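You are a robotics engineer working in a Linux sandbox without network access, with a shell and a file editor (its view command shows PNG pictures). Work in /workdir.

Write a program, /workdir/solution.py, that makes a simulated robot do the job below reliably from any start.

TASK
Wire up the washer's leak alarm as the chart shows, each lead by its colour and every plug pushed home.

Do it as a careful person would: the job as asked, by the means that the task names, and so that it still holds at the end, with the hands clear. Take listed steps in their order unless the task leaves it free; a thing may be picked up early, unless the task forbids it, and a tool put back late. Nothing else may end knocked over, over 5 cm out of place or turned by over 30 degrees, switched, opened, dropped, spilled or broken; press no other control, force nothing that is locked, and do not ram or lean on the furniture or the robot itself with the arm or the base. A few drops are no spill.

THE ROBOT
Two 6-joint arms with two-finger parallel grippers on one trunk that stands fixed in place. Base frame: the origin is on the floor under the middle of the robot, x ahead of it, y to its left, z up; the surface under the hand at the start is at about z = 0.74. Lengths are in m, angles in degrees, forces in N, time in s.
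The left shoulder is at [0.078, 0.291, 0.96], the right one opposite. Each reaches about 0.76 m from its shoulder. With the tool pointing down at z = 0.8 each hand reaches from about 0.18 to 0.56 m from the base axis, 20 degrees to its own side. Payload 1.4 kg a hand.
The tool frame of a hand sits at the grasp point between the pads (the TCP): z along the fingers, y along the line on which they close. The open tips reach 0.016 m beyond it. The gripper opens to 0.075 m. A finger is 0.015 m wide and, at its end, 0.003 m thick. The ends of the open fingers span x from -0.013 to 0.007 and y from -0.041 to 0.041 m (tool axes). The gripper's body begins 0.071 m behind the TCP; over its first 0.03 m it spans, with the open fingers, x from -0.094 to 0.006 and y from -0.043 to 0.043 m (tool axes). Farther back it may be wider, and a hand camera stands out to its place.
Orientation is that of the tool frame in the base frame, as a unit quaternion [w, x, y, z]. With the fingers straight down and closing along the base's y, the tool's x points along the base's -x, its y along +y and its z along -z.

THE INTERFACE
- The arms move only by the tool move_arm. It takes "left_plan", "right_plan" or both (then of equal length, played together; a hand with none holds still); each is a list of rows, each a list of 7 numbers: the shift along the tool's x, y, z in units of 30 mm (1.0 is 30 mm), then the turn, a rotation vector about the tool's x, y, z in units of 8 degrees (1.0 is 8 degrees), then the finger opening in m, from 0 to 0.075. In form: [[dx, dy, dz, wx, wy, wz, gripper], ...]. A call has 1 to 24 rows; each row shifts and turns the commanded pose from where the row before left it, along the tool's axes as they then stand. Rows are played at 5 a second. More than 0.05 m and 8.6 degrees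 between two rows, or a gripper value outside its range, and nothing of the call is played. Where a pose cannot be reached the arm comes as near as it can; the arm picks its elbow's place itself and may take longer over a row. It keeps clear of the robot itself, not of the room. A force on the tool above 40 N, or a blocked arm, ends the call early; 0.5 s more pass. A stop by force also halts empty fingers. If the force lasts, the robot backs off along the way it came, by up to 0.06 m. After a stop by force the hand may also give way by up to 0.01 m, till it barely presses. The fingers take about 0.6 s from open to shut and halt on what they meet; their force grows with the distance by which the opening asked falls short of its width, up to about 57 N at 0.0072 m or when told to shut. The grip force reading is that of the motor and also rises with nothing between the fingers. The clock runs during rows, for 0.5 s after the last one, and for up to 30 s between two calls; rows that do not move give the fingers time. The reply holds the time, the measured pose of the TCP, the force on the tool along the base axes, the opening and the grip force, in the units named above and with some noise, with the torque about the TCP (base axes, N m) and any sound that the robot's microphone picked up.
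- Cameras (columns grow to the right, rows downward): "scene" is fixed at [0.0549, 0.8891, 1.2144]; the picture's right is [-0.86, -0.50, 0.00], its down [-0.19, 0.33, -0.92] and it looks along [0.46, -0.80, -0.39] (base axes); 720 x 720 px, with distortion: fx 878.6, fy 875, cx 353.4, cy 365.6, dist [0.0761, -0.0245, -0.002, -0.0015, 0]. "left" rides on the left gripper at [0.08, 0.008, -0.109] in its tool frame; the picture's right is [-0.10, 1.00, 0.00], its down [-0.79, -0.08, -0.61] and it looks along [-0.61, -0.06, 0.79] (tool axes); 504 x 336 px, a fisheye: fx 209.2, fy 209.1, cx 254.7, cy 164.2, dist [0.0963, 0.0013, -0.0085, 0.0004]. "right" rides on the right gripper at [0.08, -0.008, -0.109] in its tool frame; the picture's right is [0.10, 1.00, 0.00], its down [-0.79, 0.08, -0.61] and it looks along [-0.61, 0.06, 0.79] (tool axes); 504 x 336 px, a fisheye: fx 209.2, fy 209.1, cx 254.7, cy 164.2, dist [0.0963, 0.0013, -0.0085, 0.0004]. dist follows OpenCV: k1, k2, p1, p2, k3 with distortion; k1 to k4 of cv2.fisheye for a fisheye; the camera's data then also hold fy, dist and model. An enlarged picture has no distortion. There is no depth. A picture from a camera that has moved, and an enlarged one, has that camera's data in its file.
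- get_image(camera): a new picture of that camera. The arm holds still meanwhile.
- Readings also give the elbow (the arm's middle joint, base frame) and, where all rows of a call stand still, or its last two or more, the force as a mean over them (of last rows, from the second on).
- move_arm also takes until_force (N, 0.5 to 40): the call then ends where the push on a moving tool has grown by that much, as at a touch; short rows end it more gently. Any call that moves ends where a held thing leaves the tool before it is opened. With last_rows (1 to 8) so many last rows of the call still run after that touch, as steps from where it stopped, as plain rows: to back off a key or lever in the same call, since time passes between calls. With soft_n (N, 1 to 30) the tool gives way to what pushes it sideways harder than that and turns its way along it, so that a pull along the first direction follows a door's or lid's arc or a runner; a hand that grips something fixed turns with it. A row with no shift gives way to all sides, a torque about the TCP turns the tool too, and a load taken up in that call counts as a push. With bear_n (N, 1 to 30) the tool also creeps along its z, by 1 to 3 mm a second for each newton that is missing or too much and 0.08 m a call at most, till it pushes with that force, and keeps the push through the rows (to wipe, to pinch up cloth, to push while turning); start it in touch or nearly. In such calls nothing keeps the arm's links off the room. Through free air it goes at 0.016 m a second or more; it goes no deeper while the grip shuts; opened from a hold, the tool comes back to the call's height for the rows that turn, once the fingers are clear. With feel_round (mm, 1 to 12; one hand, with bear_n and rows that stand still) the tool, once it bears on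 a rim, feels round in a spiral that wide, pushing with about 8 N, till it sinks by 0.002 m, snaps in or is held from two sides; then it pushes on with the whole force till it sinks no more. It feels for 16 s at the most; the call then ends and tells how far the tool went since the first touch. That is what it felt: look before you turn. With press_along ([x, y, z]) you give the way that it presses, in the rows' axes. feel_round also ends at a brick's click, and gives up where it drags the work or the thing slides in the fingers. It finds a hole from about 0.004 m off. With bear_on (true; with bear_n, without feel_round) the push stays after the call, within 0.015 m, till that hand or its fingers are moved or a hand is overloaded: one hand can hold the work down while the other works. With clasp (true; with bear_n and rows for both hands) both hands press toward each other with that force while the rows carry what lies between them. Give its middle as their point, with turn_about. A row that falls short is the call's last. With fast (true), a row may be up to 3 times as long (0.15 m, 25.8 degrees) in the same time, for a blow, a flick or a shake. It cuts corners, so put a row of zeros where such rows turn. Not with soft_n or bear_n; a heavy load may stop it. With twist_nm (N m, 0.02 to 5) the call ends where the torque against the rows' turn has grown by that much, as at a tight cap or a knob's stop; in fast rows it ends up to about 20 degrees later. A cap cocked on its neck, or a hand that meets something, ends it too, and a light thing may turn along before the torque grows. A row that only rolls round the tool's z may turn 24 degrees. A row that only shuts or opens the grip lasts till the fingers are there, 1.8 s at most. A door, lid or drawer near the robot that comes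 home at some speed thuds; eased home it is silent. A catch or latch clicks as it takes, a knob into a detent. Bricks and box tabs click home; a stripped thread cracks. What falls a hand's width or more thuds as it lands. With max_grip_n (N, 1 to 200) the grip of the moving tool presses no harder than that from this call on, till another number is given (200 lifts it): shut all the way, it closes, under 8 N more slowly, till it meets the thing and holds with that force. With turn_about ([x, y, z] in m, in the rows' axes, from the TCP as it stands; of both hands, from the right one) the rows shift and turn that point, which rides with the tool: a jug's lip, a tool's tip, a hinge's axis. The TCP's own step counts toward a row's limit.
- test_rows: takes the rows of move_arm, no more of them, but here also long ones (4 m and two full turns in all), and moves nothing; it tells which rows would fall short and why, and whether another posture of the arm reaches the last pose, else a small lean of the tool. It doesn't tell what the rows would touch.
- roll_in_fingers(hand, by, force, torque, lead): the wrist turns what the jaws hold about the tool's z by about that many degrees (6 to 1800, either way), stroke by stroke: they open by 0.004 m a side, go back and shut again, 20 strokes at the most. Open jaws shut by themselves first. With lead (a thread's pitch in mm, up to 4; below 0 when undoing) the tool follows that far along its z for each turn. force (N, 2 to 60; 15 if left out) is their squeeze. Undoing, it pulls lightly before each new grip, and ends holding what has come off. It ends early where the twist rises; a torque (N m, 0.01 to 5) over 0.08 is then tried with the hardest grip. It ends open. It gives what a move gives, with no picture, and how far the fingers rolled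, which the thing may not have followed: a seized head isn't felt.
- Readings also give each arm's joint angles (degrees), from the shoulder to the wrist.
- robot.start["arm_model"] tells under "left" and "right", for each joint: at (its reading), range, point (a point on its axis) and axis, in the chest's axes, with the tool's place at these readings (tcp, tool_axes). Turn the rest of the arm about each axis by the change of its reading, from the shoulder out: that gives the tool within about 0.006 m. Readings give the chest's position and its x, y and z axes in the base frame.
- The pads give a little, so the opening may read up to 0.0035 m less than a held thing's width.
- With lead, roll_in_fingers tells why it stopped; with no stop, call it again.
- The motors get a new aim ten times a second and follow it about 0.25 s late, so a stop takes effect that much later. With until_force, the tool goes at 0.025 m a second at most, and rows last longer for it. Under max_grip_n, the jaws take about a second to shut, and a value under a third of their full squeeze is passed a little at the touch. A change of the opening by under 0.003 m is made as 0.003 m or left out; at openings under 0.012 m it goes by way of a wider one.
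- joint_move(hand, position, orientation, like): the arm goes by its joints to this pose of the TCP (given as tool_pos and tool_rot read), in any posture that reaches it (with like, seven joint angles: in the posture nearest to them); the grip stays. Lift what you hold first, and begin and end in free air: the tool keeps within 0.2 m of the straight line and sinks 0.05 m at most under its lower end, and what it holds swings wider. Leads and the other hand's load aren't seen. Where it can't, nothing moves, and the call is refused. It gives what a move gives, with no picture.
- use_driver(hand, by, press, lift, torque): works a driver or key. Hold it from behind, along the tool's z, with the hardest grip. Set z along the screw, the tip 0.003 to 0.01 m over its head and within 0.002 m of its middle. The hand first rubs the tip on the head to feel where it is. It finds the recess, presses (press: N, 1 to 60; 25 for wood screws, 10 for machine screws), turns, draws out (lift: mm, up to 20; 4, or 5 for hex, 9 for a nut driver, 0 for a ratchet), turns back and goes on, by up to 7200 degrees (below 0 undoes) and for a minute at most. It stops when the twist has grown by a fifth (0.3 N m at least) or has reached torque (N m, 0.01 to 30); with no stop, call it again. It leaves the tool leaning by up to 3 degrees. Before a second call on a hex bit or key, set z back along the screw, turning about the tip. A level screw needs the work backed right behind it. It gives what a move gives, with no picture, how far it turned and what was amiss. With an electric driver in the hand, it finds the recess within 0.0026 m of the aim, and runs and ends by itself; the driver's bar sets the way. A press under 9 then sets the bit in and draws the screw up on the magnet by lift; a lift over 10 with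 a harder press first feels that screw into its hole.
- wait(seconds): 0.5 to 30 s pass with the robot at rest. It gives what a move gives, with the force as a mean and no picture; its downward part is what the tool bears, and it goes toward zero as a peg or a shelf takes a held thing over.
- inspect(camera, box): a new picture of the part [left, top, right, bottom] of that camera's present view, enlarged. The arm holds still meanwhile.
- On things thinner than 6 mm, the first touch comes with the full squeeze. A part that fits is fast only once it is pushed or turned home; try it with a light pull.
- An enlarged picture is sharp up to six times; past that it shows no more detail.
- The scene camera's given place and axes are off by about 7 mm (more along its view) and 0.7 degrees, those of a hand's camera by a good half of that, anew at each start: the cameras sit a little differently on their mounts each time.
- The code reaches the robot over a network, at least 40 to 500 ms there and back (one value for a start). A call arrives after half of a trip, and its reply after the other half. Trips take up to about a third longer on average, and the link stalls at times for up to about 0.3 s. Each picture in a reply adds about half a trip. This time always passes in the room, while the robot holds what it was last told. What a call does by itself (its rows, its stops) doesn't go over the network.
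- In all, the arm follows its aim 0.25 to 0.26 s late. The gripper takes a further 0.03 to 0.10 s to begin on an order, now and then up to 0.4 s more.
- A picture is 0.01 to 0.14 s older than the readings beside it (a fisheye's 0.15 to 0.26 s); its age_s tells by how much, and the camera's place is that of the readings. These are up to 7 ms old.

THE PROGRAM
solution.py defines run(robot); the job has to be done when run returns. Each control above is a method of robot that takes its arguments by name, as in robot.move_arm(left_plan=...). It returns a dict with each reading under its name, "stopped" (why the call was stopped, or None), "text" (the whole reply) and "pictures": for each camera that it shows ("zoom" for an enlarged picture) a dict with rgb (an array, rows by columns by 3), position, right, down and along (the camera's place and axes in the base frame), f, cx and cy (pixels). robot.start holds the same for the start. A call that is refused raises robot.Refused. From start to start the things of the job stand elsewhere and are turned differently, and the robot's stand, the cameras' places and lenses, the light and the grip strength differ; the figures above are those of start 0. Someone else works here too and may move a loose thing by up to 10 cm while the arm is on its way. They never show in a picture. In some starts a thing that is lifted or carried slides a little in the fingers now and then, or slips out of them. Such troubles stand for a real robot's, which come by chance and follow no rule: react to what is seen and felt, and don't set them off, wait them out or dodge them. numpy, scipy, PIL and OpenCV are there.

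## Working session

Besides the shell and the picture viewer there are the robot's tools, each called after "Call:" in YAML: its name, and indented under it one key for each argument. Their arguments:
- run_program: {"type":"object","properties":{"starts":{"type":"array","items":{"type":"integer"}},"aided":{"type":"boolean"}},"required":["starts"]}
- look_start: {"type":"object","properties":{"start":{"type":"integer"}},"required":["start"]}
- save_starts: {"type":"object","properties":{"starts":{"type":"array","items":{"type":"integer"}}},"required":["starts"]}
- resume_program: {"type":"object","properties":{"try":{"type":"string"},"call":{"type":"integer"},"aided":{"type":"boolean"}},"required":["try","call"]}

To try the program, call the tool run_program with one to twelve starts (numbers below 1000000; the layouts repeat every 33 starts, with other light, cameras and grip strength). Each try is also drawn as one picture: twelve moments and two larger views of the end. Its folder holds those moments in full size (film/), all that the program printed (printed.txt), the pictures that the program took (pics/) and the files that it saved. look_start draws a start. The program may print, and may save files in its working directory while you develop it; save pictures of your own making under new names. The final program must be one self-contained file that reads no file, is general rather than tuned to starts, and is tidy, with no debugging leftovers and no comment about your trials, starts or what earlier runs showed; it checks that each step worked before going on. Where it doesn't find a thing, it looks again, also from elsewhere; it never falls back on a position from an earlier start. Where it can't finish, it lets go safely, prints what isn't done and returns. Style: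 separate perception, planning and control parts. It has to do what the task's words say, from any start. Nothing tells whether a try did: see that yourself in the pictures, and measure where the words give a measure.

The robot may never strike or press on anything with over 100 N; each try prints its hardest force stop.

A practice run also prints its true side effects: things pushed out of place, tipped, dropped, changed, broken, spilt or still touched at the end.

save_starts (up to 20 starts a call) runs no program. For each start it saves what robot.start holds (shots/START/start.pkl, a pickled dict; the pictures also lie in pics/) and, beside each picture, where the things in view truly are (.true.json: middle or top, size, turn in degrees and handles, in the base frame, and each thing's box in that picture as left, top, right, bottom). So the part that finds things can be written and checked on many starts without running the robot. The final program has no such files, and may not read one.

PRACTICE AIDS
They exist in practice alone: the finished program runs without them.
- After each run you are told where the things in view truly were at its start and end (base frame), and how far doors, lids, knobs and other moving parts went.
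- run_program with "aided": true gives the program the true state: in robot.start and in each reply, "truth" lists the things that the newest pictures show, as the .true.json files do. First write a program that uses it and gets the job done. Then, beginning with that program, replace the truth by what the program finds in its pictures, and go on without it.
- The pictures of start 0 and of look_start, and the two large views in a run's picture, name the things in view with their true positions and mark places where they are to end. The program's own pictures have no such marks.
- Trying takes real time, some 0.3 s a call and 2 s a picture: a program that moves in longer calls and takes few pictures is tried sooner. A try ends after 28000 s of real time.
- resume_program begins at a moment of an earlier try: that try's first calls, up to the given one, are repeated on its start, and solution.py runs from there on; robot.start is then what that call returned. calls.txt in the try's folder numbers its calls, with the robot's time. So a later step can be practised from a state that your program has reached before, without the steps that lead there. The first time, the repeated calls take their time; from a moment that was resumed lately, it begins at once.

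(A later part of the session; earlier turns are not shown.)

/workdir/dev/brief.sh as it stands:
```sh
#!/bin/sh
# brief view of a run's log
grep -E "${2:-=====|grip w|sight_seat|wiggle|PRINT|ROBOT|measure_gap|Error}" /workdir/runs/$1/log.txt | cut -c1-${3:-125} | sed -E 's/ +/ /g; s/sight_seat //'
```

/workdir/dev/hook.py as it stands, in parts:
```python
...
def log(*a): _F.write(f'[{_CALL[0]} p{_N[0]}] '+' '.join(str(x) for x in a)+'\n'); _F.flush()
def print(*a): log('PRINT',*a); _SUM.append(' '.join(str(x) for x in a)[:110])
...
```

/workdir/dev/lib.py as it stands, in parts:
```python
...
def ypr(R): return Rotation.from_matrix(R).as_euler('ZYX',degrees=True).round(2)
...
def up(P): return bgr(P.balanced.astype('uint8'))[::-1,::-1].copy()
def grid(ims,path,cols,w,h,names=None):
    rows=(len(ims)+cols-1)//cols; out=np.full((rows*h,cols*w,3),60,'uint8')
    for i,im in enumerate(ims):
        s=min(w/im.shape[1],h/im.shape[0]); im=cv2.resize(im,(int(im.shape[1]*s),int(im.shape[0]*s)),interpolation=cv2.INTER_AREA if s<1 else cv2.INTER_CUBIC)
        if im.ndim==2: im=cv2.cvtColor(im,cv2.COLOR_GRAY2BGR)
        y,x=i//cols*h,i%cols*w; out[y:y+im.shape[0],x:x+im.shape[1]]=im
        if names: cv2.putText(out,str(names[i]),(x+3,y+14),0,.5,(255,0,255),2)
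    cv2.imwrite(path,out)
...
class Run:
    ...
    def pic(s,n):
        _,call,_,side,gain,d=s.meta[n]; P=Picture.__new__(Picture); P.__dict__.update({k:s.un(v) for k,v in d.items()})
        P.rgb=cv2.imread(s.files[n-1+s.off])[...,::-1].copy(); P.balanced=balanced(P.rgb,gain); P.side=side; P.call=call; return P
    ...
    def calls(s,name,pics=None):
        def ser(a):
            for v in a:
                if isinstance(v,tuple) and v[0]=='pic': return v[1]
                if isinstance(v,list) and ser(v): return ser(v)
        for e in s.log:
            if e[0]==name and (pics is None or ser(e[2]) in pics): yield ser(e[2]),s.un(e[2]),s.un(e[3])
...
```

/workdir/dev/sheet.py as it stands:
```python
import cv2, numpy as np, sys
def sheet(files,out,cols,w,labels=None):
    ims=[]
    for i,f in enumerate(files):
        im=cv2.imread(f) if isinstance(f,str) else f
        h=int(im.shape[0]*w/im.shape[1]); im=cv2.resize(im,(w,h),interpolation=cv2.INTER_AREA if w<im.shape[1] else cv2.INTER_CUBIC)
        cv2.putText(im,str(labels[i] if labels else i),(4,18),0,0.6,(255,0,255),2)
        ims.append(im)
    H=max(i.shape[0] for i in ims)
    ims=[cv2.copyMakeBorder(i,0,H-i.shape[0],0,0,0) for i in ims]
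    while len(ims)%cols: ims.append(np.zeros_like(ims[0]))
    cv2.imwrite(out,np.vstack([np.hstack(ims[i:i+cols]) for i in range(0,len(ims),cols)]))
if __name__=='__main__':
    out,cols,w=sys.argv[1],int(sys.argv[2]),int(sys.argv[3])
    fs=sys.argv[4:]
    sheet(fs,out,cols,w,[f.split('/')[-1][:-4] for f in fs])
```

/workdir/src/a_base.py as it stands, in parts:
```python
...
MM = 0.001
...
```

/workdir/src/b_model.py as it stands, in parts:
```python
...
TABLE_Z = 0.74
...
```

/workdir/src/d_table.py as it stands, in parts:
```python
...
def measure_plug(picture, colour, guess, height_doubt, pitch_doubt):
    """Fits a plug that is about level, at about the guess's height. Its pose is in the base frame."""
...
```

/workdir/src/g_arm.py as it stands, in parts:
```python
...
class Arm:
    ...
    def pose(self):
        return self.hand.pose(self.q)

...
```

Call:
run_program:
  starts: [0,1,2,5]
  aided: true

```text
start 0: the program ran to its end; ended at 1167 s after 779 calls; force stops 0; side effects: none; picture: runs/036_start0/film.png
truly, at the start (base frame, m): blue lead middle [0.24, 0.174, 0.743]; blue plug middle [0.358, 0.201, 0.747], turned -99.0 degrees; blue plug middle [0.343, 0.111, 0.747], turned -99.0 degrees; red lead middle [0.402, 0.45, 0.743]; red plug middle [0.523, 0.459, 0.747], turned -108.0 degrees; red plug middle [0.494, 0.372, 0.747], turned -108.0 degrees; yellow lead middle [0.26, -0.032, 0.744]; yellow plug middle [0.369, 0.02, 0.747], turned -83.0 degrees; yellow plug middle [0.374, -0.065, 0.747], turned -85.0 degrees; green lead middle [0.307, 0.041, 0.743]; green plug middle [0.433, 0.065, 0.747], turned -103.0 degrees; green plug middle [0.398, -0.027, 0.747], turned -96.0 degrees; black lead middle [0.562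, -0.363, 0.743]; black plug middle [0.661, -0.297, 0.747], turned -79.0 degrees; black plug middle [0.678, -0.388, 0.747], turned -79.0 degrees
truly, at the end (base frame, m): blue lead middle [0.304, 0.231, 0.744]; blue plug middle [0.446, 0.264, 0.749], turned -102.0 degrees; blue plug middle [0.348, 0.102, 0.747], turned -130.0 degrees; red lead middle [0.391, 0.111, 0.767]; red plug middle [0.474, 0.2, 0.778], turned -90.0 degrees; red plug middle [0.474, 0.096, 0.778], turned 90.0 degrees; yellow lead middle [0.367, -0.016, 0.758]; yellow plug middle [0.474, 0.056, 0.778], turned -90.0 degrees; yellow plug middle [0.474, -0.087, 0.778], turned -90.0 degrees; green lead middle [0.383, -0.113, 0.762]; green plug middle [0.474, 0.016, 0.778], turned -89.0 degrees; green plug middle [0.473, -0.243, 0.778], turned -91.0 degrees; black lead middle [0.382, -0.095, 0.765]; black plug middle [0.472, -0.165, 0.778], turned -91.0 degrees; black plug middle [0.472, -0.024, 0.778], turned -90.0 degrees
pushes 6 13!, 6 13 16 16!, 6 13 16!, 6 13 16!, 6 6 13!, 6 13 16 16 16 20!, 6 6 13 16 16 16 20 20 20 24 -4 6 13!, 6 13 16!, home 8 | Trying again: the blue plug does not sit well in the fingers | Trying again: the fingers did not get a clean hold | Trying again: the blue plug does not sit well in the fingers | Trying again: the blue plug does not sit well in the fingers | Trying again: the red plug does not sit well in the fingers | shift red | Trying again: the left arm did not get where it was sent | again cold valve | Trying again: the fingers did not get a clean hold | Trying again: the fingers did not get a clean hold | Trying again: the fingers did not get a clean hold | Trying again: the blue plug does not sit well in the fingers | Trying again: the fingers did not get a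 clean hold | Trying again: the fingers did n

start 1: the program ran to its end; ended at 1014 s after 647 calls; force stops 0; side effects: none; picture: runs/036_start1/film.png
truly, at the start (base frame, m): blue lead middle [0.256, 0.118, 0.743]; blue plug middle [0.347, 0.198, 0.747], turned -72.0 degrees; blue plug middle [0.377, 0.11, 0.747], turned -72.0 degrees; red lead middle [0.333, 0.414, 0.743]; red plug middle [0.431, 0.485, 0.747], turned -77.0 degrees; red plug middle [0.452, 0.395, 0.747], turned -77.0 degrees; yellow lead middle [0.264, -0.163, 0.743]; yellow plug middle [0.354, -0.083, 0.747], turned -71.0 degrees; yellow plug middle [0.385, -0.17, 0.747], turned -71.0 degrees; green lead middle [0.299, -0.014, 0.743]; green plug middle [0.397, 0.057, 0.747], turned -77.0 degrees; green plug middle [0.418, -0.033, 0.747], turned -77.0 degrees; black lead middle [0.592, -0.279, 0.747]; black plug middle [0.703, -0.215, 0.747], turned -106.0 degrees; black plug middle [0.679, -0.304, 0.747], turned -106.0 degrees
truly, at the end (base frame, m): blue lead middle [0.366, 0.21, 0.759]; blue plug middle [0.473, 0.282, 0.778], turned -90.0 degrees; blue plug middle [0.474, 0.136, 0.778], turned -90.0 degrees; red lead middle [0.383, 0.122, 0.765]; red plug middle [0.474, 0.2, 0.778], turned -90.0 degrees; red plug middle [0.474, 0.096, 0.778], turned -89.0 degrees; yellow lead middle [0.367, -0.01, 0.758]; yellow plug middle [0.474, 0.055, 0.778], turned -88.0 degrees; yellow plug middle [0.474, -0.087, 0.778], turned -90.0 degrees; green lead middle [0.432, -0.076, 0.775]; green plug middle [0.474, 0.016, 0.778], turned -90.0 degrees; green plug middle [0.474, -0.243, 0.778], turned -91.0 degrees; black lead middle [0.404, -0.068, 0.762]; black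 plug middle [0.472, -0.024, 0.779], turned -90.0 degrees; black plug middle [0.472, -0.165, 0.778], turned -91.0 degrees
pushes 6 13 16 16!, 6 13!, 6 13!, 6 13 16 16 16 20!, 6 13!, 6 13 16 16 16 20 20 20 24!, 6 13!, 6 13 16!, 6 13 16 16 16 20!, 6 13 16 16 16!, home 10 | shift yellow | shift black | shift black | Trying again: the fingers came down on something | shift black | Trying again: the black lead cannot be taken | shift black | shift black | Trying again: the fingers did not get a clean hold | shift black | shift black | All leads are plugged in as the chart shows.

start 2: the program ran to its end; ended at 836 s after 558 calls; force stops 0; side effects: none; picture: runs/036_start2/film.png
truly, at the start (base frame, m): blue lead middle [0.359, 0.264, 0.743]; blue plug middle [0.473, 0.305, 0.747], turned -93.0 degrees; blue plug middle [0.469, 0.213, 0.747], turned -93.0 degrees; red lead middle [0.498, 0.446, 0.743]; red plug middle [0.565, 0.546, 0.747], turned -56.0 degrees; red plug middle [0.616, 0.47, 0.747], turned -56.0 degrees; yellow lead middle [0.301, -0.067, 0.743]; yellow plug middle [0.418, -0.037, 0.747], turned -98.0 degrees; yellow plug middle [0.406, -0.128, 0.747], turned -98.0 degrees; green lead middle [0.349, 0.103, 0.743]; green plug middle [0.458, 0.154, 0.747], turned -87.0 degrees; green plug middle [0.463, 0.063, 0.747], turned -87.0 degrees; black lead middle [0.393, -0.4, 0.743]; black plug middle [0.464, -0.304, 0.747], turned -59.0 degrees; black plug middle [0.511, -0.383, 0.747], turned -59.0 degrees
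truly, at the end (base frame, m): blue lead middle [0.416, 0.26, 0.758]; blue plug middle [0.523, 0.332, 0.778], turned -90.0 degrees; blue plug middle [0.524, 0.186, 0.778], turned -90.0 degrees; red lead middle [0.428, 0.2, 0.762]; red plug middle [0.524, 0.146, 0.778], turned -90.0 degrees; red plug middle [0.524, 0.25, 0.778], turned -90.0 degrees; yellow lead middle [0.417, 0.04, 0.758]; yellow plug middle [0.524, 0.106, 0.778], turned -90.0 degrees; yellow plug middle [0.524, -0.037, 0.778], turned -90.0 degrees; green lead middle [0.446, -0.064, 0.768]; green plug middle [0.524, -0.193, 0.778], turned -91.0 degrees; green plug middle [0.524, 0.066, 0.778], turned -89.0 degrees; black lead middle [0.437, -0.028, 0.768]; black plug middle [0.522, 0.026, 0.777], turned 93.0 degrees; black plug middle [0.522, -0.115, 0.778], turned -91.0 degrees
pushes 6 13 16 16 16 20!, 6 6 13!, 6 13!, 6 13!, 6 13 16!, 6 13!, 6 13!, 6 13 16!, 6 13!, 6 6 13!, home 10 | Trying again: a place is out of the right arm's reach | shift yellow | shift yellow | shift yellow | All leads are plugged in as the chart shows.

start 5: the program ran to its end; ended at 1044 s after 777 calls; force stops 1, the hardest at 48 N; side effects: none; picture: runs/036_start5/film.png
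truly, at the start (base frame, m): blue lead middle [0.278, 0.084, 0.746]; blue plug middle [0.377, 0.149, 0.747], turned 133.0 degrees; blue plug middle [0.363, 0.055, 0.747], turned 58.0 degrees; red lead middle [0.559, 0.409, 0.743]; red plug middle [0.658, 0.448, 0.747], turned -77.0 degrees; red plug middle [0.678, 0.358, 0.747], turned -77.0 degrees; yellow lead middle [0.278, -0.131, 0.743]; yellow plug middle [0.35, -0.034, 0.747], turned -59.0 degrees; yellow plug middle [0.398, -0.113, 0.747], turned -59.0 degrees; green lead middle [0.296, 0.155, 0.743]; green plug middle [0.413, 0.199, 0.747], turned -86.0 degrees; green plug middle [0.4, 0.13, 0.747], turned -78.0 degrees; black lead middle [0.424, -0.303, 0.743]; black plug middle [0.543, -0.308, 0.747], turned -115.0 degrees; black plug middle [0.504, -0.391, 0.747], turned -115.0 degrees
truly, at the end (base frame, m): blue lead middle [0.366, 0.26, 0.759]; blue plug middle [0.474, 0.332, 0.778], turned -90.0 degrees; blue plug middle [0.474, 0.186, 0.778], turned -90.0 degrees; red lead middle [0.559, 0.409, 0.743]; red plug middle [0.658, 0.448, 0.747], turned -77.0 degrees; red plug middle [0.678, 0.358, 0.747], turned -77.0 degrees; yellow lead middle [0.396, 0.057, 0.768]; yellow plug middle [0.474, -0.037, 0.778], turned -91.0 degrees; yellow plug middle [0.474, 0.106, 0.778], turned -90.0 degrees; green lead middle [0.417, -0.037, 0.776]; green plug middle [0.474, -0.193, 0.778], turned -91.0 degrees; green plug middle [0.473, 0.066, 0.778], turned -89.0 degrees; black lead middle [0.382, -0.009, 0.762]; black plug middle [0.345, -0.005, 0.751], turned -129.0 degrees; black plug middle [0.471, -0.114, 0.778], turned -94.0 degrees
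pushes 6 13 16 16 16 20!, 6 13!, 6 13 16 16!, 6 13 16 16 16!, 6 13 16 16 16 20!, 6 13 16!, 6 13 16 16 16 20!, 6 6 6 6 6 6 6 home 7 | shift blue | shift green | Trying again: stopped in row 8 (left hand): the force on the tool passed its limit at 48 N (the readings are f | Trying again: the black plug does not sit well in the fingers | Trying again: the black lead is not where it was seen | Trying again: the black lead is not where it was seen | Trying again: the black lead is not where it was seen | Trying again: the black lead is not where it was seen | Trying again: the black plug did not go into the controller power socket | shift black | Trying again: the black lead is not where it was seen | Trying again: the black lead is not where it was seen | Trying again: the black lead is not where it was seen | Trying again: t
```

```bash
cd /workdir; dev/brief.sh 036_start0 '=====|PRINT|ROBOT|grip w|  hold' 150 | sed -n '/blue/,$p' | head -70
```

```text
[188 p71] connect ===== blue -> cold valve left [0.373 0.204] yaw -8 tilt 30 behind 0.000
[197 p74] grip w 12.0 z 16.1 F [-0.2, 0.7, 1.1]
[198 p75] hold [-37.7 0.1 43.4] -43.5 moved [15.8 0.1 -7.1] setback 32.4 [-10.5 15.2]
[204 p75] grip w 12.4 z 15.6 F [-0.3, 0.0, 0.6]
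[205 p76] hold [-26.7 0. 29.5] -28.5 moved [0. 0. 0.] setback 17.6 [-10.6 -0. ]
[211 p76] grip w 12.6 z 15.6 F [0.3, 0.7, 1.8]
[212 p77] hold [-27. 0. 29.8] -28.6 moved [0. 0. 0.] setback 18.1 [-10.5 -0. ]
[218 p77] grip w 12.4 z 15.8 F [-0.4, 0.2, -0.1]
[218 p77] PRINT Trying again: the blue plug does not sit well in the fingers
[223 p78] connect ===== blue -> cold valve left [0.372 0.2 ] yaw -12 tilt 30 behind 0.000
[231 p80] grip w 12.0 z 15.7 F [0.0, 0.1, 1.5]
[232 p81] hold [-35. -0.1 39.6] -39.0 moved [11.1 -0.1 -4.9] setback 28.7 [-11. 10.5]
[238 p81] grip w 12.2 z 15.8 F [-0.3, 0.8, 0.6]
[239 p82] hold [-17.6 -0.2 19.5] -19.0 moved [-14.4 -0.2 4.5] setback 6.6 [-11.1 -9.5]
[245 p82] grip w 5.6 z 15.6 F [-0.2, 0.0, 0.3]
[245 p82] PRINT Trying again: the fingers did not get a clean hold
[250 p83] connect ===== blue -> cold valve left [0.369 0.201] yaw -16 tilt 30 behind 0.000
[257 p85] grip w 12.0 z 15.6 F [0.3, 0.0, 2.8]
[258 p86] hold [-30. 0.4 33.7] -32.9 moved [ 5.1 0.4 -2. ] setback 22.1 [-14.7 4.3]
[264 p86] grip w 12.4 z 15.5 F [0.3, 0.1, 2.2]
[265 p87] hold [-35.7 0.1 43. ] -45.0 moved [12.9 0.1 -7.8] setback 30.3 [-15.2 16.7]
[271 p87] grip w 12.6 z 15.4 F [-0.2, -0.9, 2.4]
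[272 p88] hold [-13.1 -0.4 19.4] -23.4 moved [-16.2 -0.4 2.4] setback 1.7 [-15.2 -5.1]
[278 p88] grip w 12.2 z 15.9 F [0.0, 1.1, 2.3]
[278 p88] PRINT Trying again: the blue plug does not sit well in the fingers
[283 p89] connect ===== blue -> cold valve left [0.374 0.199] yaw -16 tilt 30 behind 0.000
[290 p91] grip w 11.4 z 15.5 F [-0.3, 0.1, 1.9]
[291 p92] hold [-30.1 0.1 35.7] -36.7 moved [ 4.2 0.1 -4. ] setback 22.8 [-16.1 8.5]
[297 p92] grip w 12.4 z 15.6 F [-0.3, -0.1, 1.8]
[298 p93] hold [-27.5 0. 29.9] -28.4 moved [0. 0. 0.] setback 18.6 [-15.6 -0. ]
[304 p93] grip w 12.4 z 15.8 F [1.0, 1.3, 2.3]
[305 p94] hold [-27.5 0. 29.9] -28.4 moved [0. 0. 0.] setback 18.6 [-15.8 -0. ]
[311 p94] grip w 12.4 z 15.9 F [-0.9, 0.4, 2.8]
[311 p94] PRINT Trying again: the blue plug does not sit well in the fingers
[316 p95] connect ===== red -> hot valve left [0.531 0.454] yaw -20 tilt 30 behind 0.000
[323 p97] grip w 12.2 z 13.8 F [-1.0, -0.9, 4.0]
[324 p98] hold [-30.1 0.4 34.8] -35.1 moved [ 7. 0.4 -2.8] setback 22.5 [-19.4 5.9]
[330 p98] grip w 12.4 z 13.7 F [-2.3, 0.3, 4.3]
[331 p99] hold [-26.3 0.1 29.5] -29.1 moved [0.9 0.1 0. ] setback 17.2 [-19. -0.]
[337 p99] grip w 12.4 z 13.9 F [-0.3, -0.5, 4.8]
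[338 p100] hold [-25. -0.1 28.8] -29.0 moved [-0.9 -0.1 0. ] setback 15.8 [-18.8 -0. ]
[344 p100] grip w 12.4 z 13.7 F [-0.6, -0.7, 4.3]
[344 p100] PRINT Trying again: the red plug does not sit well in the fingers
[349 p101] connect ===== red -> hot valve left [0.53 0.438] yaw -20 tilt 30 behind 0.000
[357 p103] grip w 12.4 z 13.9 F [-1.2, -0.7, 4.3]
[358 p104] hold [-29.4 -0.1 31.2] -29.0 moved [ 4.9 -0.1 -0. ] setback 20.8 [-22.6 -0. ]
[364 p104] grip w 12.4 z 13.9 F [-1.6, 0.2, 6.1]
[365 p105] hold [-21.3 -0.2 21. ] -18.5 moved [-8.4 -0.2 4.8] setback 10.6 [-22.2 -10.2]
[370 p106] hold [-21.3 -0.3 22.3] -30.5 moved [ 0.4 -0.1 -1.2] setback 9.1 [ 0.3 11.9]
[376 p108] hold [-21. -0.3 22.4] -30.5 moved [-0.2 0. -0.2] setback 8.9 [ 0.8 -0.2]
[382 p110] hold [-21.4 -0.1 22. ] -30.5 moved [0.1 0.2 0.5] setback 9.0 [0.5 0.1]
[388 p112] hold [-21.5 -0.1 22.4] -38.5 moved [ 0.3 -0.1 -0.3] setback 7.5 [0.4 8.1]
[391 p114] hold [-21.3 -0.3 22.2] -38.5 moved [-0.3 -0.2 -0. ] setback 7.2 [-0.2 0.5]
[397 p116] hold [-20.2 -0. 22.6] -33.5 moved [-0.6 0.3 -0.9] setback 7.8 [ 0.2 -4.9]
[400 p118] hold [-20.4 0.1 22.6] -33.5 moved [0.2 0.1 0.1] setback 7.9 [-0. 0.2]
[409 p121] shift ===== red left [0.399 0.307] yaw 29 tilt 15 behind 0.070 TO left [0.329 0.36 ] yaw 9 tilt 15 behind 0.070
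[417 p123] grip w 2.6 z 20.0 F [-0.2, -0.6, -0.7]
[426 p124] connect ===== red -> controller hot left [0.383 0.389] yaw 52 tilt 30 behind 0.000
[433 p126] grip w 12.4 z 16.3 F [-0.2, -1.0, 1.6]
[434 p127] hold [-26.2 0.3 29.6] -29.2 moved [1.9 0.3 0. ] setback 17.3 [50.6 -0. ]
[440 p127] grip w 12.4 z 16.5 F [-0.7, -0.3, 0.1]
[441 p128] hold [-22.7 -0.2 27.4] -28.8 moved [-2.1 -0.2 0. ] setback 13.1 [51.1 -0. ]
[446 p129] hold [-22.8 -0.2 27. ] -28.8 moved [-0. 0. 0.4] setback 13.1 [-0.5 -0. ]
[451 p131] hold [-22.8 -0.1 27. ] -28.8 moved [-0.1 0.1 0. ] setback 13.0 [0. 0.4]
[454 p133] hold [-22.7 -0.1 26.9] -28.8 moved [-0.1 -0. 0. ] setback 12.9 [ 0.1 -0.5]
[457 p135] hold [-22.6 -0.1 26.8] -28.8 moved [-0.1 0. 0.1] setback 12.8 [-0.3 -0.3]
[460 p137] hold [-22.6 -0.1 26.7] -28.8 moved [-0.1 0. 0. ] setback 12.7 [-0.4 0.3]
[463 p139] hold [-22.6 -0.1 26.6] -28.8 moved [-0.1 0. 0. ] setback 12.6 [-0.3 -2.4]
[466 p141] hold [-22.9 -0.1 26.1] -26.9 moved [0. 0. 0.7] setback 12.9 [-0.4 0.7]
[475 p144] connect ===== blue -> cold valve left [0.375 0.195] yaw -12 tilt 30 behind 0.000
```

```bash
cd /workdir; grep -E '^\[(18[5-9]|19[0-9]|20[0-9]|21[0-3]) ' runs/036_start0/log.txt | cut -c1-150; cat > dev/pics.py <<'E'
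exec(open('/workdir/dev/lib.py').read())
R=Run(sys.argv[1]); ns=[int(a) for a in sys.argv[2:]]
c=min(len(ns),5 if len(ns)>8 else 4); w=1600//max(c,3)
grid([up(R.pic(n)) for n in ns],'view/a.png',c,w,w,ns)
E
python dev/pics.py 036_start0 72 73 74 75 76 77 81 82 83 98
```

```text
[186 p70]   locate_face 23 marks ['er hot', ' power'] e 0.64
[186 p70]   measure_gap -0.4
[188 p71]   survey [0.33 0.16] blu 0.373,0.204 -8 s1.36 c0.00; blu 0.358,0.113 -8 s1.35 c0.00; red 0.513,0.377 -8 s1.25 c0.05
[188 p71] connect ===== blue -> cold valve left [0.373 0.204] yaw -8 tilt 30 behind 0.000
[190 p72]   measure_plug [0.3795 0.1997 0.7455] [-9.8  1.3 -0. ] d [-6.2  0.4 -1.4] q 1.00 1.00 1.00
[191 p72]   settle [-1.1  1.3 -0.5] [-0.1 -0.1  0.3]
[192 p73]   measure_plug [0.3781 0.1979 0.745 ] [-10.3   1.4   0.1] d [-4.2  1.6 -1.9] q 1.00 1.00 1.00
[193 p73]   settle [-0.6  1.1 -0.8] [ 0.1  0.2 -0.2]
[194 p74]   measure_plug [0.3781 0.1978 0.7449] [-10.4   1.4   0.1] d [-2.7  1.2 -2. ] q 1.00 1.00 1.00
[197 p74]   grip w 12.0 z 16.1 F [-0.2, 0.7, 1.1]
[198 p74]    TRUE [0.358, 0.201, 0.747] yaw -9.0 tilt 90 [0.74, 0.754]
[198 p75]   fit_held [-28.5   0.1  29.8] -41.2 from [-27.2   0.   29.7] -28.3 q 1.00 0.50 0.52 dtip [ 0.8  0.1 -2.7]
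[198 p75]    hold [-37.7   0.1  43.4] -43.5 moved [15.8  0.1 -7.1] setback 32.4 [-10.5  15.2]
[204 p75]   grip w 12.4 z 15.6 F [-0.3, 0.0, 0.6]
[205 p75]    TRUE [0.358, 0.201, 0.747] yaw -10.0 tilt 90 [0.739, 0.755]
[205 p76]   fit_held [-22.7  -0.2  30.2] -14.3 from [-26.7   0.   29.5] -28.5 q 1.00 0.00 0.48 dtip [-3.6 -0.2  0.9]
[205 p76]    hold [-26.7   0.   29.5] -28.5 moved [0. 0. 0.] setback 17.6 [-10.6  -0. ]
[211 p76]   grip w 12.6 z 15.6 F [0.3, 0.7, 1.8]
[212 p76]    TRUE [0.357, 0.199, 0.747] yaw -10.0 tilt 90 [0.739, 0.755]
[212 p77]   fit_held [-23.   -0.2  30.5] -14.3 from [-27.    0.   29.8] -28.6 q 1.00 0.00 0.51 dtip [-3.7 -0.2  0.9]
[212 p77]    hold [-27.    0.   29.8] -28.6 moved [0. 0. 0.] setback 18.1 [-10.5  -0. ]
```

View /workdir/view/a.png

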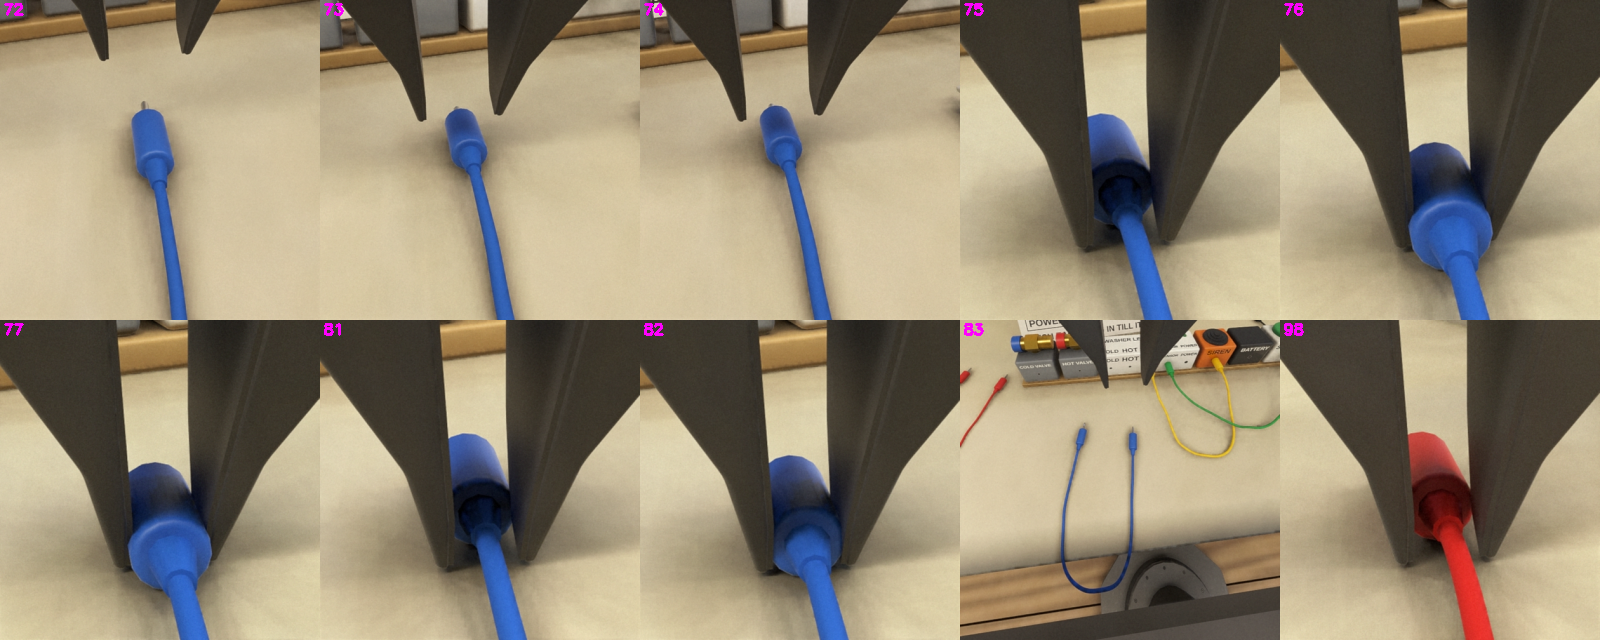

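```bash
cd /workdir; cat > dev/t19.py <<'E'
exec(open('/workdir/dev/lib.py').read())
for name in sys.argv[1:]:
    R=Run(name); L=open(R.dir+'/log.txt').read().split('\n')
    grips={}
    for l in L:
        m=re.match(r'\[\d+ p(\d+)\]\s+grip w ([\d.]+) z ([\d.]+) F \[.*, (.*)\]',l)
        if m: grips.setdefault(int(m[1]),(float(m[2]),float(m[3]),float(m[4])))
    prev=None
    for n,a,r in R.calls('measure_plug'):
        f=measure_plug(a[0],a[1],a[2],.03,.07); z=(f.pose([-.0135,0,0])[2]-TABLE_Z)/MM-6.9
        if n in grips and grips[n][0]>10: print(name[-1],n,a[0].side[0],a[1][:3],f.pose.p[:2].round(2),f'vis table z {prev:.1f} {z:.1f} seen {f.seen:.2f} pitch {ypr(f.pose.R)[1]:.1f} | tip {grips[n][1]-19.9:.1f} F {grips[n][2]}')
        prev=z
E
python dev/t19.py 036_start0 036_start1 036_start2 036_start5
```

```text
0 13 r yel [ 0.39 -0.07] vis table z 1.4 1.1 seen 1.00 pitch 0.7 | tip 0.2 F 2.8
0 24 l yel [0.39 0.03] vis table z 4.7 3.6 seen 1.00 pitch 0.2 | tip 0.3 F 3.5
0 41 r gre [ 0.42 -0.03] vis table z -1.2 -0.0 seen 1.00 pitch -1.8 | tip 0.8 F 4.9
0 60 l gre [0.45 0.01] vis table z 2.0 1.9 seen 1.00 pitch -3.7 | tip 0.0 F 3.1
0 74 l blu [0.38 0.2 ] vis table z -2.8 -2.8 seen 1.00 pitch -0.1 | tip -3.8 F 1.1
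0 80 l blu [0.38 0.2 ] vis table z -2.4 -2.8 seen 1.00 pitch -0.1 | tip -4.2 F 1.5
0 85 l blu [0.38 0.19] vis table z -2.7 -2.8 seen 1.00 pitch 0.1 | tip -4.3 F 2.8
0 91 l blu [0.38 0.19] vis table z -2.6 -2.8 seen 1.00 pitch 0.2 | tip -4.4 F 1.9
0 97 l red [0.54 0.45] vis table z -5.6 -5.0 seen 1.00 pitch 0.4 | tip -6.1 F 4.0
0 103 l red [0.54 0.43] vis table z -5.4 -5.1 seen 1.00 pitch 0.3 | tip -6.0 F 4.3
0 126 l red [0.39 0.4 ] vis table z -2.3 -2.1 seen 1.00 pitch -1.7 | tip -3.6 F 1.6
0 146 l blu [0.38 0.19] vis table z -1.9 -1.7 seen 1.00 pitch -0.1 | tip -3.9 F 2.6
0 195 r bla [ 0.69 -0.3 ] vis table z -3.1 -2.8 seen 1.00 pitch -2.6 | tip -2.9 F 6.4
0 199 r bla [ 0.69 -0.3 ] vis table z -3.4 -2.2 seen 1.00 pitch -2.6 | tip -2.9 F 5.2
0 212 r bla [ 0.49 -0.4 ] vis table z -3.3 -2.6 seen 1.00 pitch -2.0 | tip -1.6 F 2.8
0 231 l blu [0.37 0.09] vis table z -2.4 -2.1 seen 0.92 pitch 0.2 | tip -3.7 F 2.0
1 13 l blu [0.36 0.2 ] vis table z -1.2 -1.0 seen 1.00 pitch -1.8 | tip 0.9 F 7.9
1 29 l blu [0.39 0.1 ] vis table z -2.0 -1.8 seen 1.00 pitch -1.0 | tip 0.1 F 8.2
1 40 r gre [ 0.43 -0.03] vis table z -2.8 -1.7 seen 1.00 pitch -2.1 | tip -0.5 F 4.3
1 54 l gre [0.4  0.03] vis table z 0.5 1.0 seen 1.00 pitch -2.9 | tip 3.8 F 6.8
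1 77 r yel [ 0.42 -0.12] vis table z 1.3 0.5 seen 1.00 pitch -0.0 | tip -0.5 F 1.9
1 88 l yel [ 0.43 -0.04] vis table z 2.4 2.3 seen 0.99 pitch 0.7 | tip 1.2 F 4.3
1 117 l red [0.45 0.49] vis table z -3.8 -2.9 seen 1.00 pitch -1.6 | tip -1.4 F 2.6
1 132 l red [0.43 0.36] vis table z -2.3 -2.1 seen 1.00 pitch -2.2 | tip -0.6 F 6.3
1 150 r bla [ 0.6 -0.4] vis table z -2.5 -2.6 seen 1.00 pitch -3.2 | tip -1.0 F 3.4
1 193 r bla [ 0.35 -0.31] vis table z -1.5 -1.2 seen 0.90 pitch 2.6 | tip 0.9 F 2.5
1 197 l bla [ 0.37 -0.2 ] vis table z 1.0 2.3 seen 0.67 pitch -1.5 | tip 2.5 F 4.2
2 13 l gre [0.47 0.07] vis table z -3.2 -1.2 seen 1.00 pitch -2.1 | tip -0.4 F 3.9
2 39 r gre [0.46 0.16] vis table z -2.4 -0.6 seen 1.00 pitch -1.6 | tip -2.0 F 2.0
2 62 r yel [ 0.4  -0.13] vis table z 3.6 1.9 seen 1.00 pitch 0.3 | tip 0.9 F 4.5
2 85 l yel [0.46 0.11] vis table z 1.2 0.1 seen 1.00 pitch -0.5 | tip -0.9 F 4.3
2 97 l blu [0.47 0.31] vis table z -3.4 -2.8 seen 1.00 pitch -0.6 | tip -2.4 F 3.4
2 110 l blu [0.47 0.21] vis table z -3.3 -3.0 seen 1.00 pitch -0.7 | tip -2.4 F 3.5
2 123 l red [0.61 0.47] vis table z -2.3 -1.9 seen 1.00 pitch -1.2 | tip -1.5 F 4.2
2 134 l red [0.49 0.49] vis table z -2.6 -3.2 seen 1.00 pitch -1.6 | tip -1.4 F 5.2
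2 148 r bla [ 0.51 -0.38] vis table z -3.9 -3.1 seen 1.00 pitch -2.3 | tip -2.4 F 4.2
2 160 r bla [ 0.46 -0.29] vis table z -1.7 -2.5 seen 1.00 pitch -1.7 | tip -1.3 F 4.0
5 13 r yel [ 0.36 -0.04] vis table z 0.6 0.4 seen 1.00 pitch -0.2 | tip 0.0 F 0.4
5 32 l yel [ 0.42 -0.13] vis table z 3.0 2.6 seen 1.00 pitch -0.5 | tip 0.5 F 5.0
5 45 l blu [0.39 0.15] vis table z -0.1 -0.0 seen 1.00 pitch -0.1 | tip 0.1 F 0.4
5 48 l gre [0.42 0.12] vis table z -2.6 -2.6 seen 1.00 pitch -2.7 | tip -1.3 F 0.2
5 63 l gre [0.43 0.19] vis table z -3.1 -3.1 seen 1.00 pitch -2.7 | tip -0.4 F 2.9
5 66 r gre [0.43 0.15] vis table z 0.7 2.4 seen 1.00 pitch -1.6 | tip 1.2 F 3.2
5 84 l blu [0.36 0.21] vis table z -1.9 -1.6 seen 1.00 pitch -2.9 | tip -1.3 F 2.9
5 111 l blu [0.41 0.05] vis table z -1.6 -3.3 seen 0.75 pitch -2.0 | tip 2.0 F 8.0
5 117 l blu [0.42 0.11] vis table z -2.3 -1.5 seen 0.89 pitch -0.7 | tip -2.1 F 3.6
5 136 r bla [ 0.55 -0.42] vis table z -3.1 -24.9 seen 0.60 pitch -1.7 | tip -2.6 F 0.8
5 142 r bla [ 0.55 -0.43] vis table z -3.4 -23.2 seen 0.75 pitch -1.7 | tip -2.6 F 3.7
5 170 l bla [ 0.4  -0.21] vis table z 1.5 2.6 seen 0.59 pitch -0.6 | tip 2.8 F 5.0
5 252 r bla [ 0.3  -0.01] vis table z 11.2 13.5 seen 0.71 pitch 7.1 | tip 2.9 F 4.3
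```

```bash
cd /workdir; dev/brief.sh 036_start5 '=====|PRINT|ROBOT|grip w|survey|measure_plug' 170 | awk '/bla/{f=1} f' | head -60
```

```text
[66 p30] survey [ 0.35 -0.1 ] blu 0.366,0.049 -32 s1.39 c0.00; yel 0.414,-0.128 0 s1.38 c0.00; bla 0.548,-0.322 -24 s1.34 c0.02; gre 0.396,0.119 8 s1.32 c0.05
[66 p30] connect ===== yellow -> controller siren left [ 0.414 -0.128] yaw 0 tilt 30 behind 0.000
[69 p31] measure_plug [ 0.4223 -0.1268 0.7487] [-2.8 -1.9 -0.1] d [-8. -0.9 1.8] q 1.00 1.00 1.00
[71 p32] measure_plug [ 0.4206 -0.1267 0.7488] [-2.9 -2. 0. ] d [-10.6 0.6 1.9] q 1.00 1.00 1.00
[74 p32] grip w 12.5 z 20.4 F [0.1, 0.8, 5.0]
[104 p43] survey [0.34 0.05] gre 0.408,0.123 12 s1.44 c0.00; gre 0.421,0.192 4 s1.42 c0.00; blu 0.385,0.143 40 s1.40 c0.07; blu 0.368,0.048 -32 s1.38 c0.28; yel 0.374,0
[104 p43] shift ===== blue left [0.385 0.143] yaw 40 tilt 15 behind 0.000 TO left [0.409 0.238] yaw 10 tilt 15 behind 0.000
[106 p44] measure_plug [0.3892 0.15 0.7468] [41.6 0.4 0. ] d [-5.2 -3.2 -0.1] q 1.00 1.00 1.00
[108 p45] measure_plug [0.3878 0.1472 0.7469] [41.2 -0.1 0. ] d [-5.1 -4. 0. ] q 1.00 1.00 1.00
[111 p45] grip w 12.5 z 20.0 F [-0.8, 1.2, 0.4]
[120 p46] survey [0.38 0.16] gre 0.414,0.189 0 s1.42 c0.00; gre 0.405,0.121 12 s1.41 c0.00; blu 0.364,0.062 -64 s1.39 c0.04; blu 0.403,0.235 48 s1.37 c0.00; yel 0.373,0
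[120 p46] connect ===== green -> controller sensor left [0.405 0.121] yaw 12 tilt 30 behind 0.000
[122 p47] measure_plug [0.4145 0.1233 0.7459] [10.8 -0.8 -0. ] d [-4.4 -1.2 -1. ] q 1.00 1.00 1.00
[124 p48] measure_plug [0.4145 0.1229 0.7458] [10.6 -1.1 -0. ] d [-2.8 -1.1 -1.1] q 1.00 1.00 1.00
[127 p48] grip w 12.2 z 18.6 F [0.1, -0.2, 0.2]
[157 p61] survey [0.36 0.16] gre 0.423,0.193 8 s1.41 c0.00; blu 0.383,0.206 68 s1.37 c0.10; blu 0.403,0.024 -52 s1.20 c0.32; yel 0.380,0.037 116 s0.91 c0.38
[157 p61] shift ===== green left [0.423 0.193] yaw 8 tilt 15 behind 0.000 TO left [0.407 0.138] yaw 8 tilt 15 behind 0.000
[159 p62] measure_plug [0.4291 0.1928 0.7454] [7.1 1.3 0. ] d [-6.5 -1. -1.5] q 0.36 0.42 0.78
[161 p63] measure_plug [0.4282 0.1904 0.7458] [ 6.7 0.4 -0. ] d [-5.9 -1. -1.1] q 1.00 1.00 1.00
[164 p63] grip w 12.5 z 19.5 F [0.3, 0.9, 2.9]
[173 p64] survey [0.38 0.14] gre 0.421,0.142 0 s1.42 c0.00; blu 0.369,0.206 72 s1.37 c0.00; blu 0.410,0.013 -48 s1.19 c0.06; yel 0.379,0.034 116 s0.90 c0.34
[173 p64] connect ===== green -> sensor right [0.421 0.142] yaw 0 tilt 30 behind 0.000
[176 p65] measure_plug [0.4266 0.1444 0.7477] [-0.3 -2. 0. ] d [-7.3 0.2 0.8] q 1.00 1.00 1.00
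[180 p66] measure_plug [0.4277 0.1451 0.749 ] [-0.2 -3.1 0. ] d [-9. -0.4 2.1] q 1.00 1.00 1.00
[183 p66] grip w 12.8 z 21.1 F [-2.6, -2.4, 3.2]
[190 p67] grip w 12.2 z 21.8 F [0.3, 0.5, 3.5]
[224 p82] survey [0.36 0.11] blu 0.350,0.206 40 s1.37 c0.00; blu 0.423,0.043 4 s1.17 c0.20; yel 0.384,0.029 -120 s0.93 c0.13
[224 p82] connect ===== blue -> cold valve left [0.35 0.206] yaw 40 tilt 30 behind 0.000
[226 p83] measure_plug [0.3573 0.2104 0.7464] [38.5 -1.3 0.1] d [-5.3 -2.7 -0.5] q 1.00 1.00 1.00
[229 p84] measure_plug [0.3561 0.2088 0.7463] [38.2 -2. 0.1] d [-4.9 -2.5 -0.6] q 1.00 1.00 1.00
[232 p84] grip w 12.2 z 18.6 F [-0.5, -1.5, 2.9]
[239 p85] grip w 12.5 z 18.7 F [0.8, 0.1, 3.9]
[287 p106] survey [0.37 0.11] blu 0.404,0.069 -60 s1.06 c0.18; yel 0.376,0.025 -124 s0.85 c0.19
[289 p107] survey [0.34 0.1 ] 
[291 p108] survey [0.34 0.23] blu 0.404,0.072 -60 s1.13 c0.05; yel 0.377,0.022 -128 s0.89 c0.15
[294 p109] survey [ 0.34 -0.03] yel 0.375,0.041 128 s0.87 c0.19
[294 p109] connect ===== blue -> controller cold left [0.404 0.072] yaw -60 tilt 30 behind 0.000
[297 p110] measure_plug [0.4108 0.0501 0.7463] [-60.1 0. 0. ] d [-1.6 2.8 -0.6] q 0.16 1.00 0.75
[299 p111] measure_plug [0.4103 0.0512 0.7454] [-60. 0.5 0. ] d [ 4. -6.8 -1.5] q 0.46 1.00 0.73
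[302 p111] grip w 12.5 z 21.9 F [0.2, 3.8, 8.0]
[309 p112] grip w 12.5 z 19.3 F [1.6, -0.2, 1.8]
[313 p113] ROBOT move_arm stopped in row 8 (left hand): the force on the tool passed its limit at 48 N (the readings []
[313 p113] PRINT Trying again: stopped in row 8 (left hand): the force on the tool passed its limit at 48 N (the readings are from after the stop)
[319 p114] survey [0.37 0.07] blu 0.403,0.137 -48 s1.10 c0.00; yel 0.379,0.063 32 s0.84 c0.12
[321 p115] survey [0.34 0.1 ] blu 0.403,0.139 -48 s1.24 c0.00
[321 p115] connect ===== blue -> controller cold left [0.403 0.139] yaw -48 tilt 30 behind 0.000
[323 p116] measure_plug [0.4157 0.1167 0.746 ] [-49.3 0.4 -0. ] d [-3.3 2.7 -0.9] q 1.00 1.00 1.00
[327 p117] measure_plug [0.4156 0.1151 0.7461] [-49.5 0.2 -0.1] d [-3.7 3.5 -0.8] q 0.88 1.00 0.89
[330 p117] grip w 12.5 z 17.8 F [0.4, 0.7, 3.6]
[337 p118] grip w 12.5 z 17.9 F [-0.5, 0.8, 4.3]
[344 p119] grip w 12.5 z 18.0 F [-0.5, 0.5, 3.5]
[384 p134] survey [ 0.52 -0.32] bla 0.506,-0.403 -24 s1.27 c0.00; bla 0.547,-0.319 -24 s1.18 c0.00
[384 p134] connect ===== black -> battery right [ 0.506 -0.403] yaw -24 tilt 30 behind 0.000
[386 p135] measure_plug [ 0.5077 -0.4108 0.746 ] [-25.6 0.5 -0. ] d [-0.5 -1. -0.9] q 0.72 1.00 0.70
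[388 p136] measure_plug [ 0.5083 -0.4067 0.7467] [-17.1 -1.5 -0. ] d [-6.2 4.8 -0.2] q 0.11 0.81 0.33
[391 p136] grip w 12.5 z 17.3 F [0.4, 0.2, 0.8]
[398 p137] grip w 12.2 z 17.4 F [-0.6, 0.7, 2.7]
[405 p138] grip w 12.5 z 17.2 F [0.2, 0.0, 3.8]
[412 p139] grip w 12.5 z 17.3 F [-1.2, -0.4, 3.8]
[412 p139] PRINT Trying again: the black plug does not sit well in the fingers
```

```bash
cd /workdir; dev/brief.sh 036_start5 '=====|PRINT|ROBOT|grip w|survey|measure_plug|wiggle|  hold' 150 | awk '/^\[41[3-9]/{f=1} f' | grep -v 'moved \[-\?0\.[0-4]* -\?0\.[0-4]* -\?0\.[0-4]*\]' | head -64; python dev/pics.py 036_start5 134 135 136 137 138 139 141 142 143 144
```

```text
[417 p140] survey [ 0.46 -0.27] bla 0.543,-0.317 -24 s1.32 c0.00; bla 0.505,-0.403 -24 s1.29 c0.00
[417 p140] connect ===== black -> battery right [ 0.505 -0.403] yaw -24 tilt 30 behind 0.000
[419 p141] measure_plug [ 0.5071 -0.4123 0.7459] [-25.4 0.8 -0.1] d [-5.2 0.3 -1. ] q 0.76 1.00 0.71
[423 p142] measure_plug [ 0.5076 -0.4117 0.7462] [-25.3 -0.6 -0.1] d [-7.4 1.5 -0.7] q 0.70 1.00 0.69
[426 p142] grip w 12.5 z 17.3 F [-0.3, -0.6, 3.7]
[427 p143] hold [-23.6 -0.1 28. ] -28.8 moved [-1.7 -0.1 -0. ] setback 14.2 [-25.2 -0. ]
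[432 p144] hold [-23.6 -0.1 28. ] -28.8 moved [ 0. 0.1 -0. ] setback 14.2 [-0.5 0. ]
[438 p146] hold [-23.7 -0.1 27.9] -28.8 moved [ 0. -0.1 0.1] setback 14.2 [-0.3 -0.1]
[440 p147] wiggle F 6.0 [] encgap 7.2 w 12.5
[441 p148] hold [-24.1 -0.1 27.4] -26.9 moved [0.1 0. 0.7] setback 14.6 [-0.2 -1.6]
[443 p149] wiggle F 13 [] encgap 5.8 w 12.5
[444 p150] hold [-24.1 -0.1 27.5] -26.9 moved [ 0.1 0. -0.1] setback 14.6 [-0. 0.2]
[446 p151] wiggle F 16 [] encgap 5.1 w 12.5
[447 p152] hold [-24.1 0. 27.7] -26.9 moved [ 0. 0.1 -0.2] setback 14.7 [-0.1 0.3]
[449 p153] wiggle F 16 [] encgap 4.3 w 12.5
[452 p155] wiggle F 16 [] encgap 3.8 w 12.5
[455 p157] wiggle F 20 ['snap'] encgap 1.7 w 12.5
[462 p159] survey [ 0.46 -0.27] bla 0.410,-0.207 -68 s1.35 c0.00; gre 0.355,-0.068 140 s0.88 c0.37
[462 p159] connect ===== black -> controller power left [ 0.41 -0.207] yaw -68 tilt 30 behind 0.000
[465 p160] measure_plug [ 0.4039 -0.2141 0.7452] [-71.9 4. -0.1] d [-1.3 -2.5 -1.7] q 0.48 1.00 0.58
[469 p161] PRINT Trying again: the black lead is not where it was seen
[474 p162] survey [ 0.38 -0.21] bla 0.414,-0.206 -72 s1.39 c0.01; gre 0.374,-0.101 -40 s0.96 c0.00
[474 p162] connect ===== black -> controller power left [ 0.414 -0.206] yaw -72 tilt 30 behind 0.000
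[477 p163] PRINT Trying again: the black lead is not where it was seen
[482 p164] survey [ 0.38 -0.21] bla 0.411,-0.200 -68 s1.36 c0.04; gre 0.382,-0.118 120 s0.91 c0.11
[482 p164] connect ===== black -> controller power left [ 0.411 -0.2 ] yaw -68 tilt 30 behind 0.000
[485 p165] PRINT Trying again: the black lead is not where it was seen
[490 p166] survey [ 0.38 -0.2 ] bla 0.412,-0.200 -68 s1.37 c0.05; gre 0.385,-0.129 -56 s0.90 c0.08
[490 p166] connect ===== black -> controller power left [ 0.412 -0.2 ] yaw -68 tilt 30 behind 0.000
[493 p167] PRINT Trying again: the black lead is not where it was seen
[496 p168] survey [ 0.38 -0.2 ] bla 0.408,-0.192 -84 s1.38 c0.08; gre 0.403,-0.141 116 s1.00 c0.00
[496 p168] connect ===== black -> controller power left [ 0.408 -0.192] yaw -84 tilt 30 behind 0.000
[499 p169] measure_plug [ 0.3997 -0.212 0.7479] [-85. -2.9 -0. ] d [ 3.6 -13.5 1. ] q 0.36 0.94 0.58
[501 p170] measure_plug [ 0.4006 -0.2124 0.7479] [-85.3 -1.2 -0. ] d [ 2.3 -12.3 1. ] q 0.32 1.00 0.58
[504 p170] grip w 12.5 z 22.7 F [0.5, 0.2, 5.0]
[505 p171] hold [-16.5 -0.2 24.7] -30.7 moved [-3.4 -0.2 0. ] setback 6.2 [-85.1 -0. ]
[511 p171] grip w 12.5 z 22.1 F [-1.0, 0.9, 5.9]
[512 p172] hold [-23.4 0.1 28.2] -29.6 moved [ 1.8 0.1 -0. ] setback 14.1 [-85.9 -0. ]
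[518 p173] hold [-22.2 -0.3 29.4] -33.1 moved [-0.5 -0.3 -1.6] setback 13.2 [-2. 4.3]
[538 p180] wiggle F 6.0 [] encgap 10.0 w 12.5
[560 p188] wiggle F 6.0 [] encgap 10.1 w 12.5
[561 p189] hold [-22.4 -0. 29.2] -33.1 moved [ 0.1 -0.1 -0.1] setback 13.2 [-1.5 1.2]
[568 p191] hold [-22.4 0. 29.2] -33.1 moved [ 0. 0.1 -0.1] setback 13.3 [-0.8 0.7]
[574 p193] hold [-22.4 0.1 29.2] -33.1 moved [ 0. 0. -0.] setback 13.3 [-0.9 0.8]
[580 p195] hold [-22.4 0.1 29.2] -33.1 moved [ 0. -0. 0.] setback 13.3 [-1. 0.8]
[582 p196] wiggle F 6.0 [] encgap 10.5 w 12.5
[583 p197] hold [-22.4 0. 29.4] -33.1 moved [ 0.1 -0. -0.2] setback 13.4 [-1.3 1.3]
[602 p203] hold [-22.4 0. 29.5] -33.1 moved [0. 0.1 0. ] setback 13.4 [-0.9 0.6]
[604 p204] wiggle F 6.0 [] encgap 10.6 w 12.5
[605 p205] hold [-22.5 0. 29.7] -33.1 moved [ 0.1 0. -0.1] setback 13.6 [-1.3 1.1]
[618 p209] hold [-22.5 -0. 29.6] -33.1 moved [ 0. -0. 0.1] setback 13.5 [-1. 0.5]
[626 p212] wiggle F 6.0 [] encgap 9.4 w 12.5
[627 p213] hold [-22.4 -0. 29.8] -33.1 moved [ 0.1 -0. -0.2] setback 13.6 [-1.2 1. ]
[640 p217] hold [-22.5 0.1 29.8] -33.1 moved [ 0. 0. -0.] setback 13.7 [-1.1 0.7]
[646 p219] hold [-22.5 0. 29.8] -33.1 moved [ 0. -0. -0.] setback 13.7 [-1.1 0.8]
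[648 p220] wiggle F 6.0 [] encgap 10.8 w 12.5
[649 p221] hold [-22.5 -0. 29.9] -33.1 moved [ 0. -0.1 -0.1] setback 13.8 [-1.7 1.3]
[668 p227] hold [-22.6 -0. 29.9] -33.1 moved [ 0. -0.1 -0. ] setback 13.8 [-0.8 0.4]
[670 p228] wiggle F 6.0 [] encgap 9.1 w 12.5
[671 p229] hold [-23. -0. 29.5] -31.4 moved [0.2 0. 0.6] setback 14.1 [-1.2 -0.8]
[673 p230] PRINT Trying again: the black plug did not go into the controller power socket
[680 p231] survey [ 0.38 -0.19] bla 0.374,0.008 -120 s1.24 c0.09; bla 0.374,-0.026 -100 s1.08 c0.00; gre 0.458,0.026 108 s0.82 c0.05
[680 p231] shift ===== black left [0.374 0.008] yaw -120 tilt 15 behind 0.000 TO left [0.367 0.098] yaw 0 tilt 15 behind 0.000
[684 p232] PRINT Trying again: the black lead is not where it was seen
```

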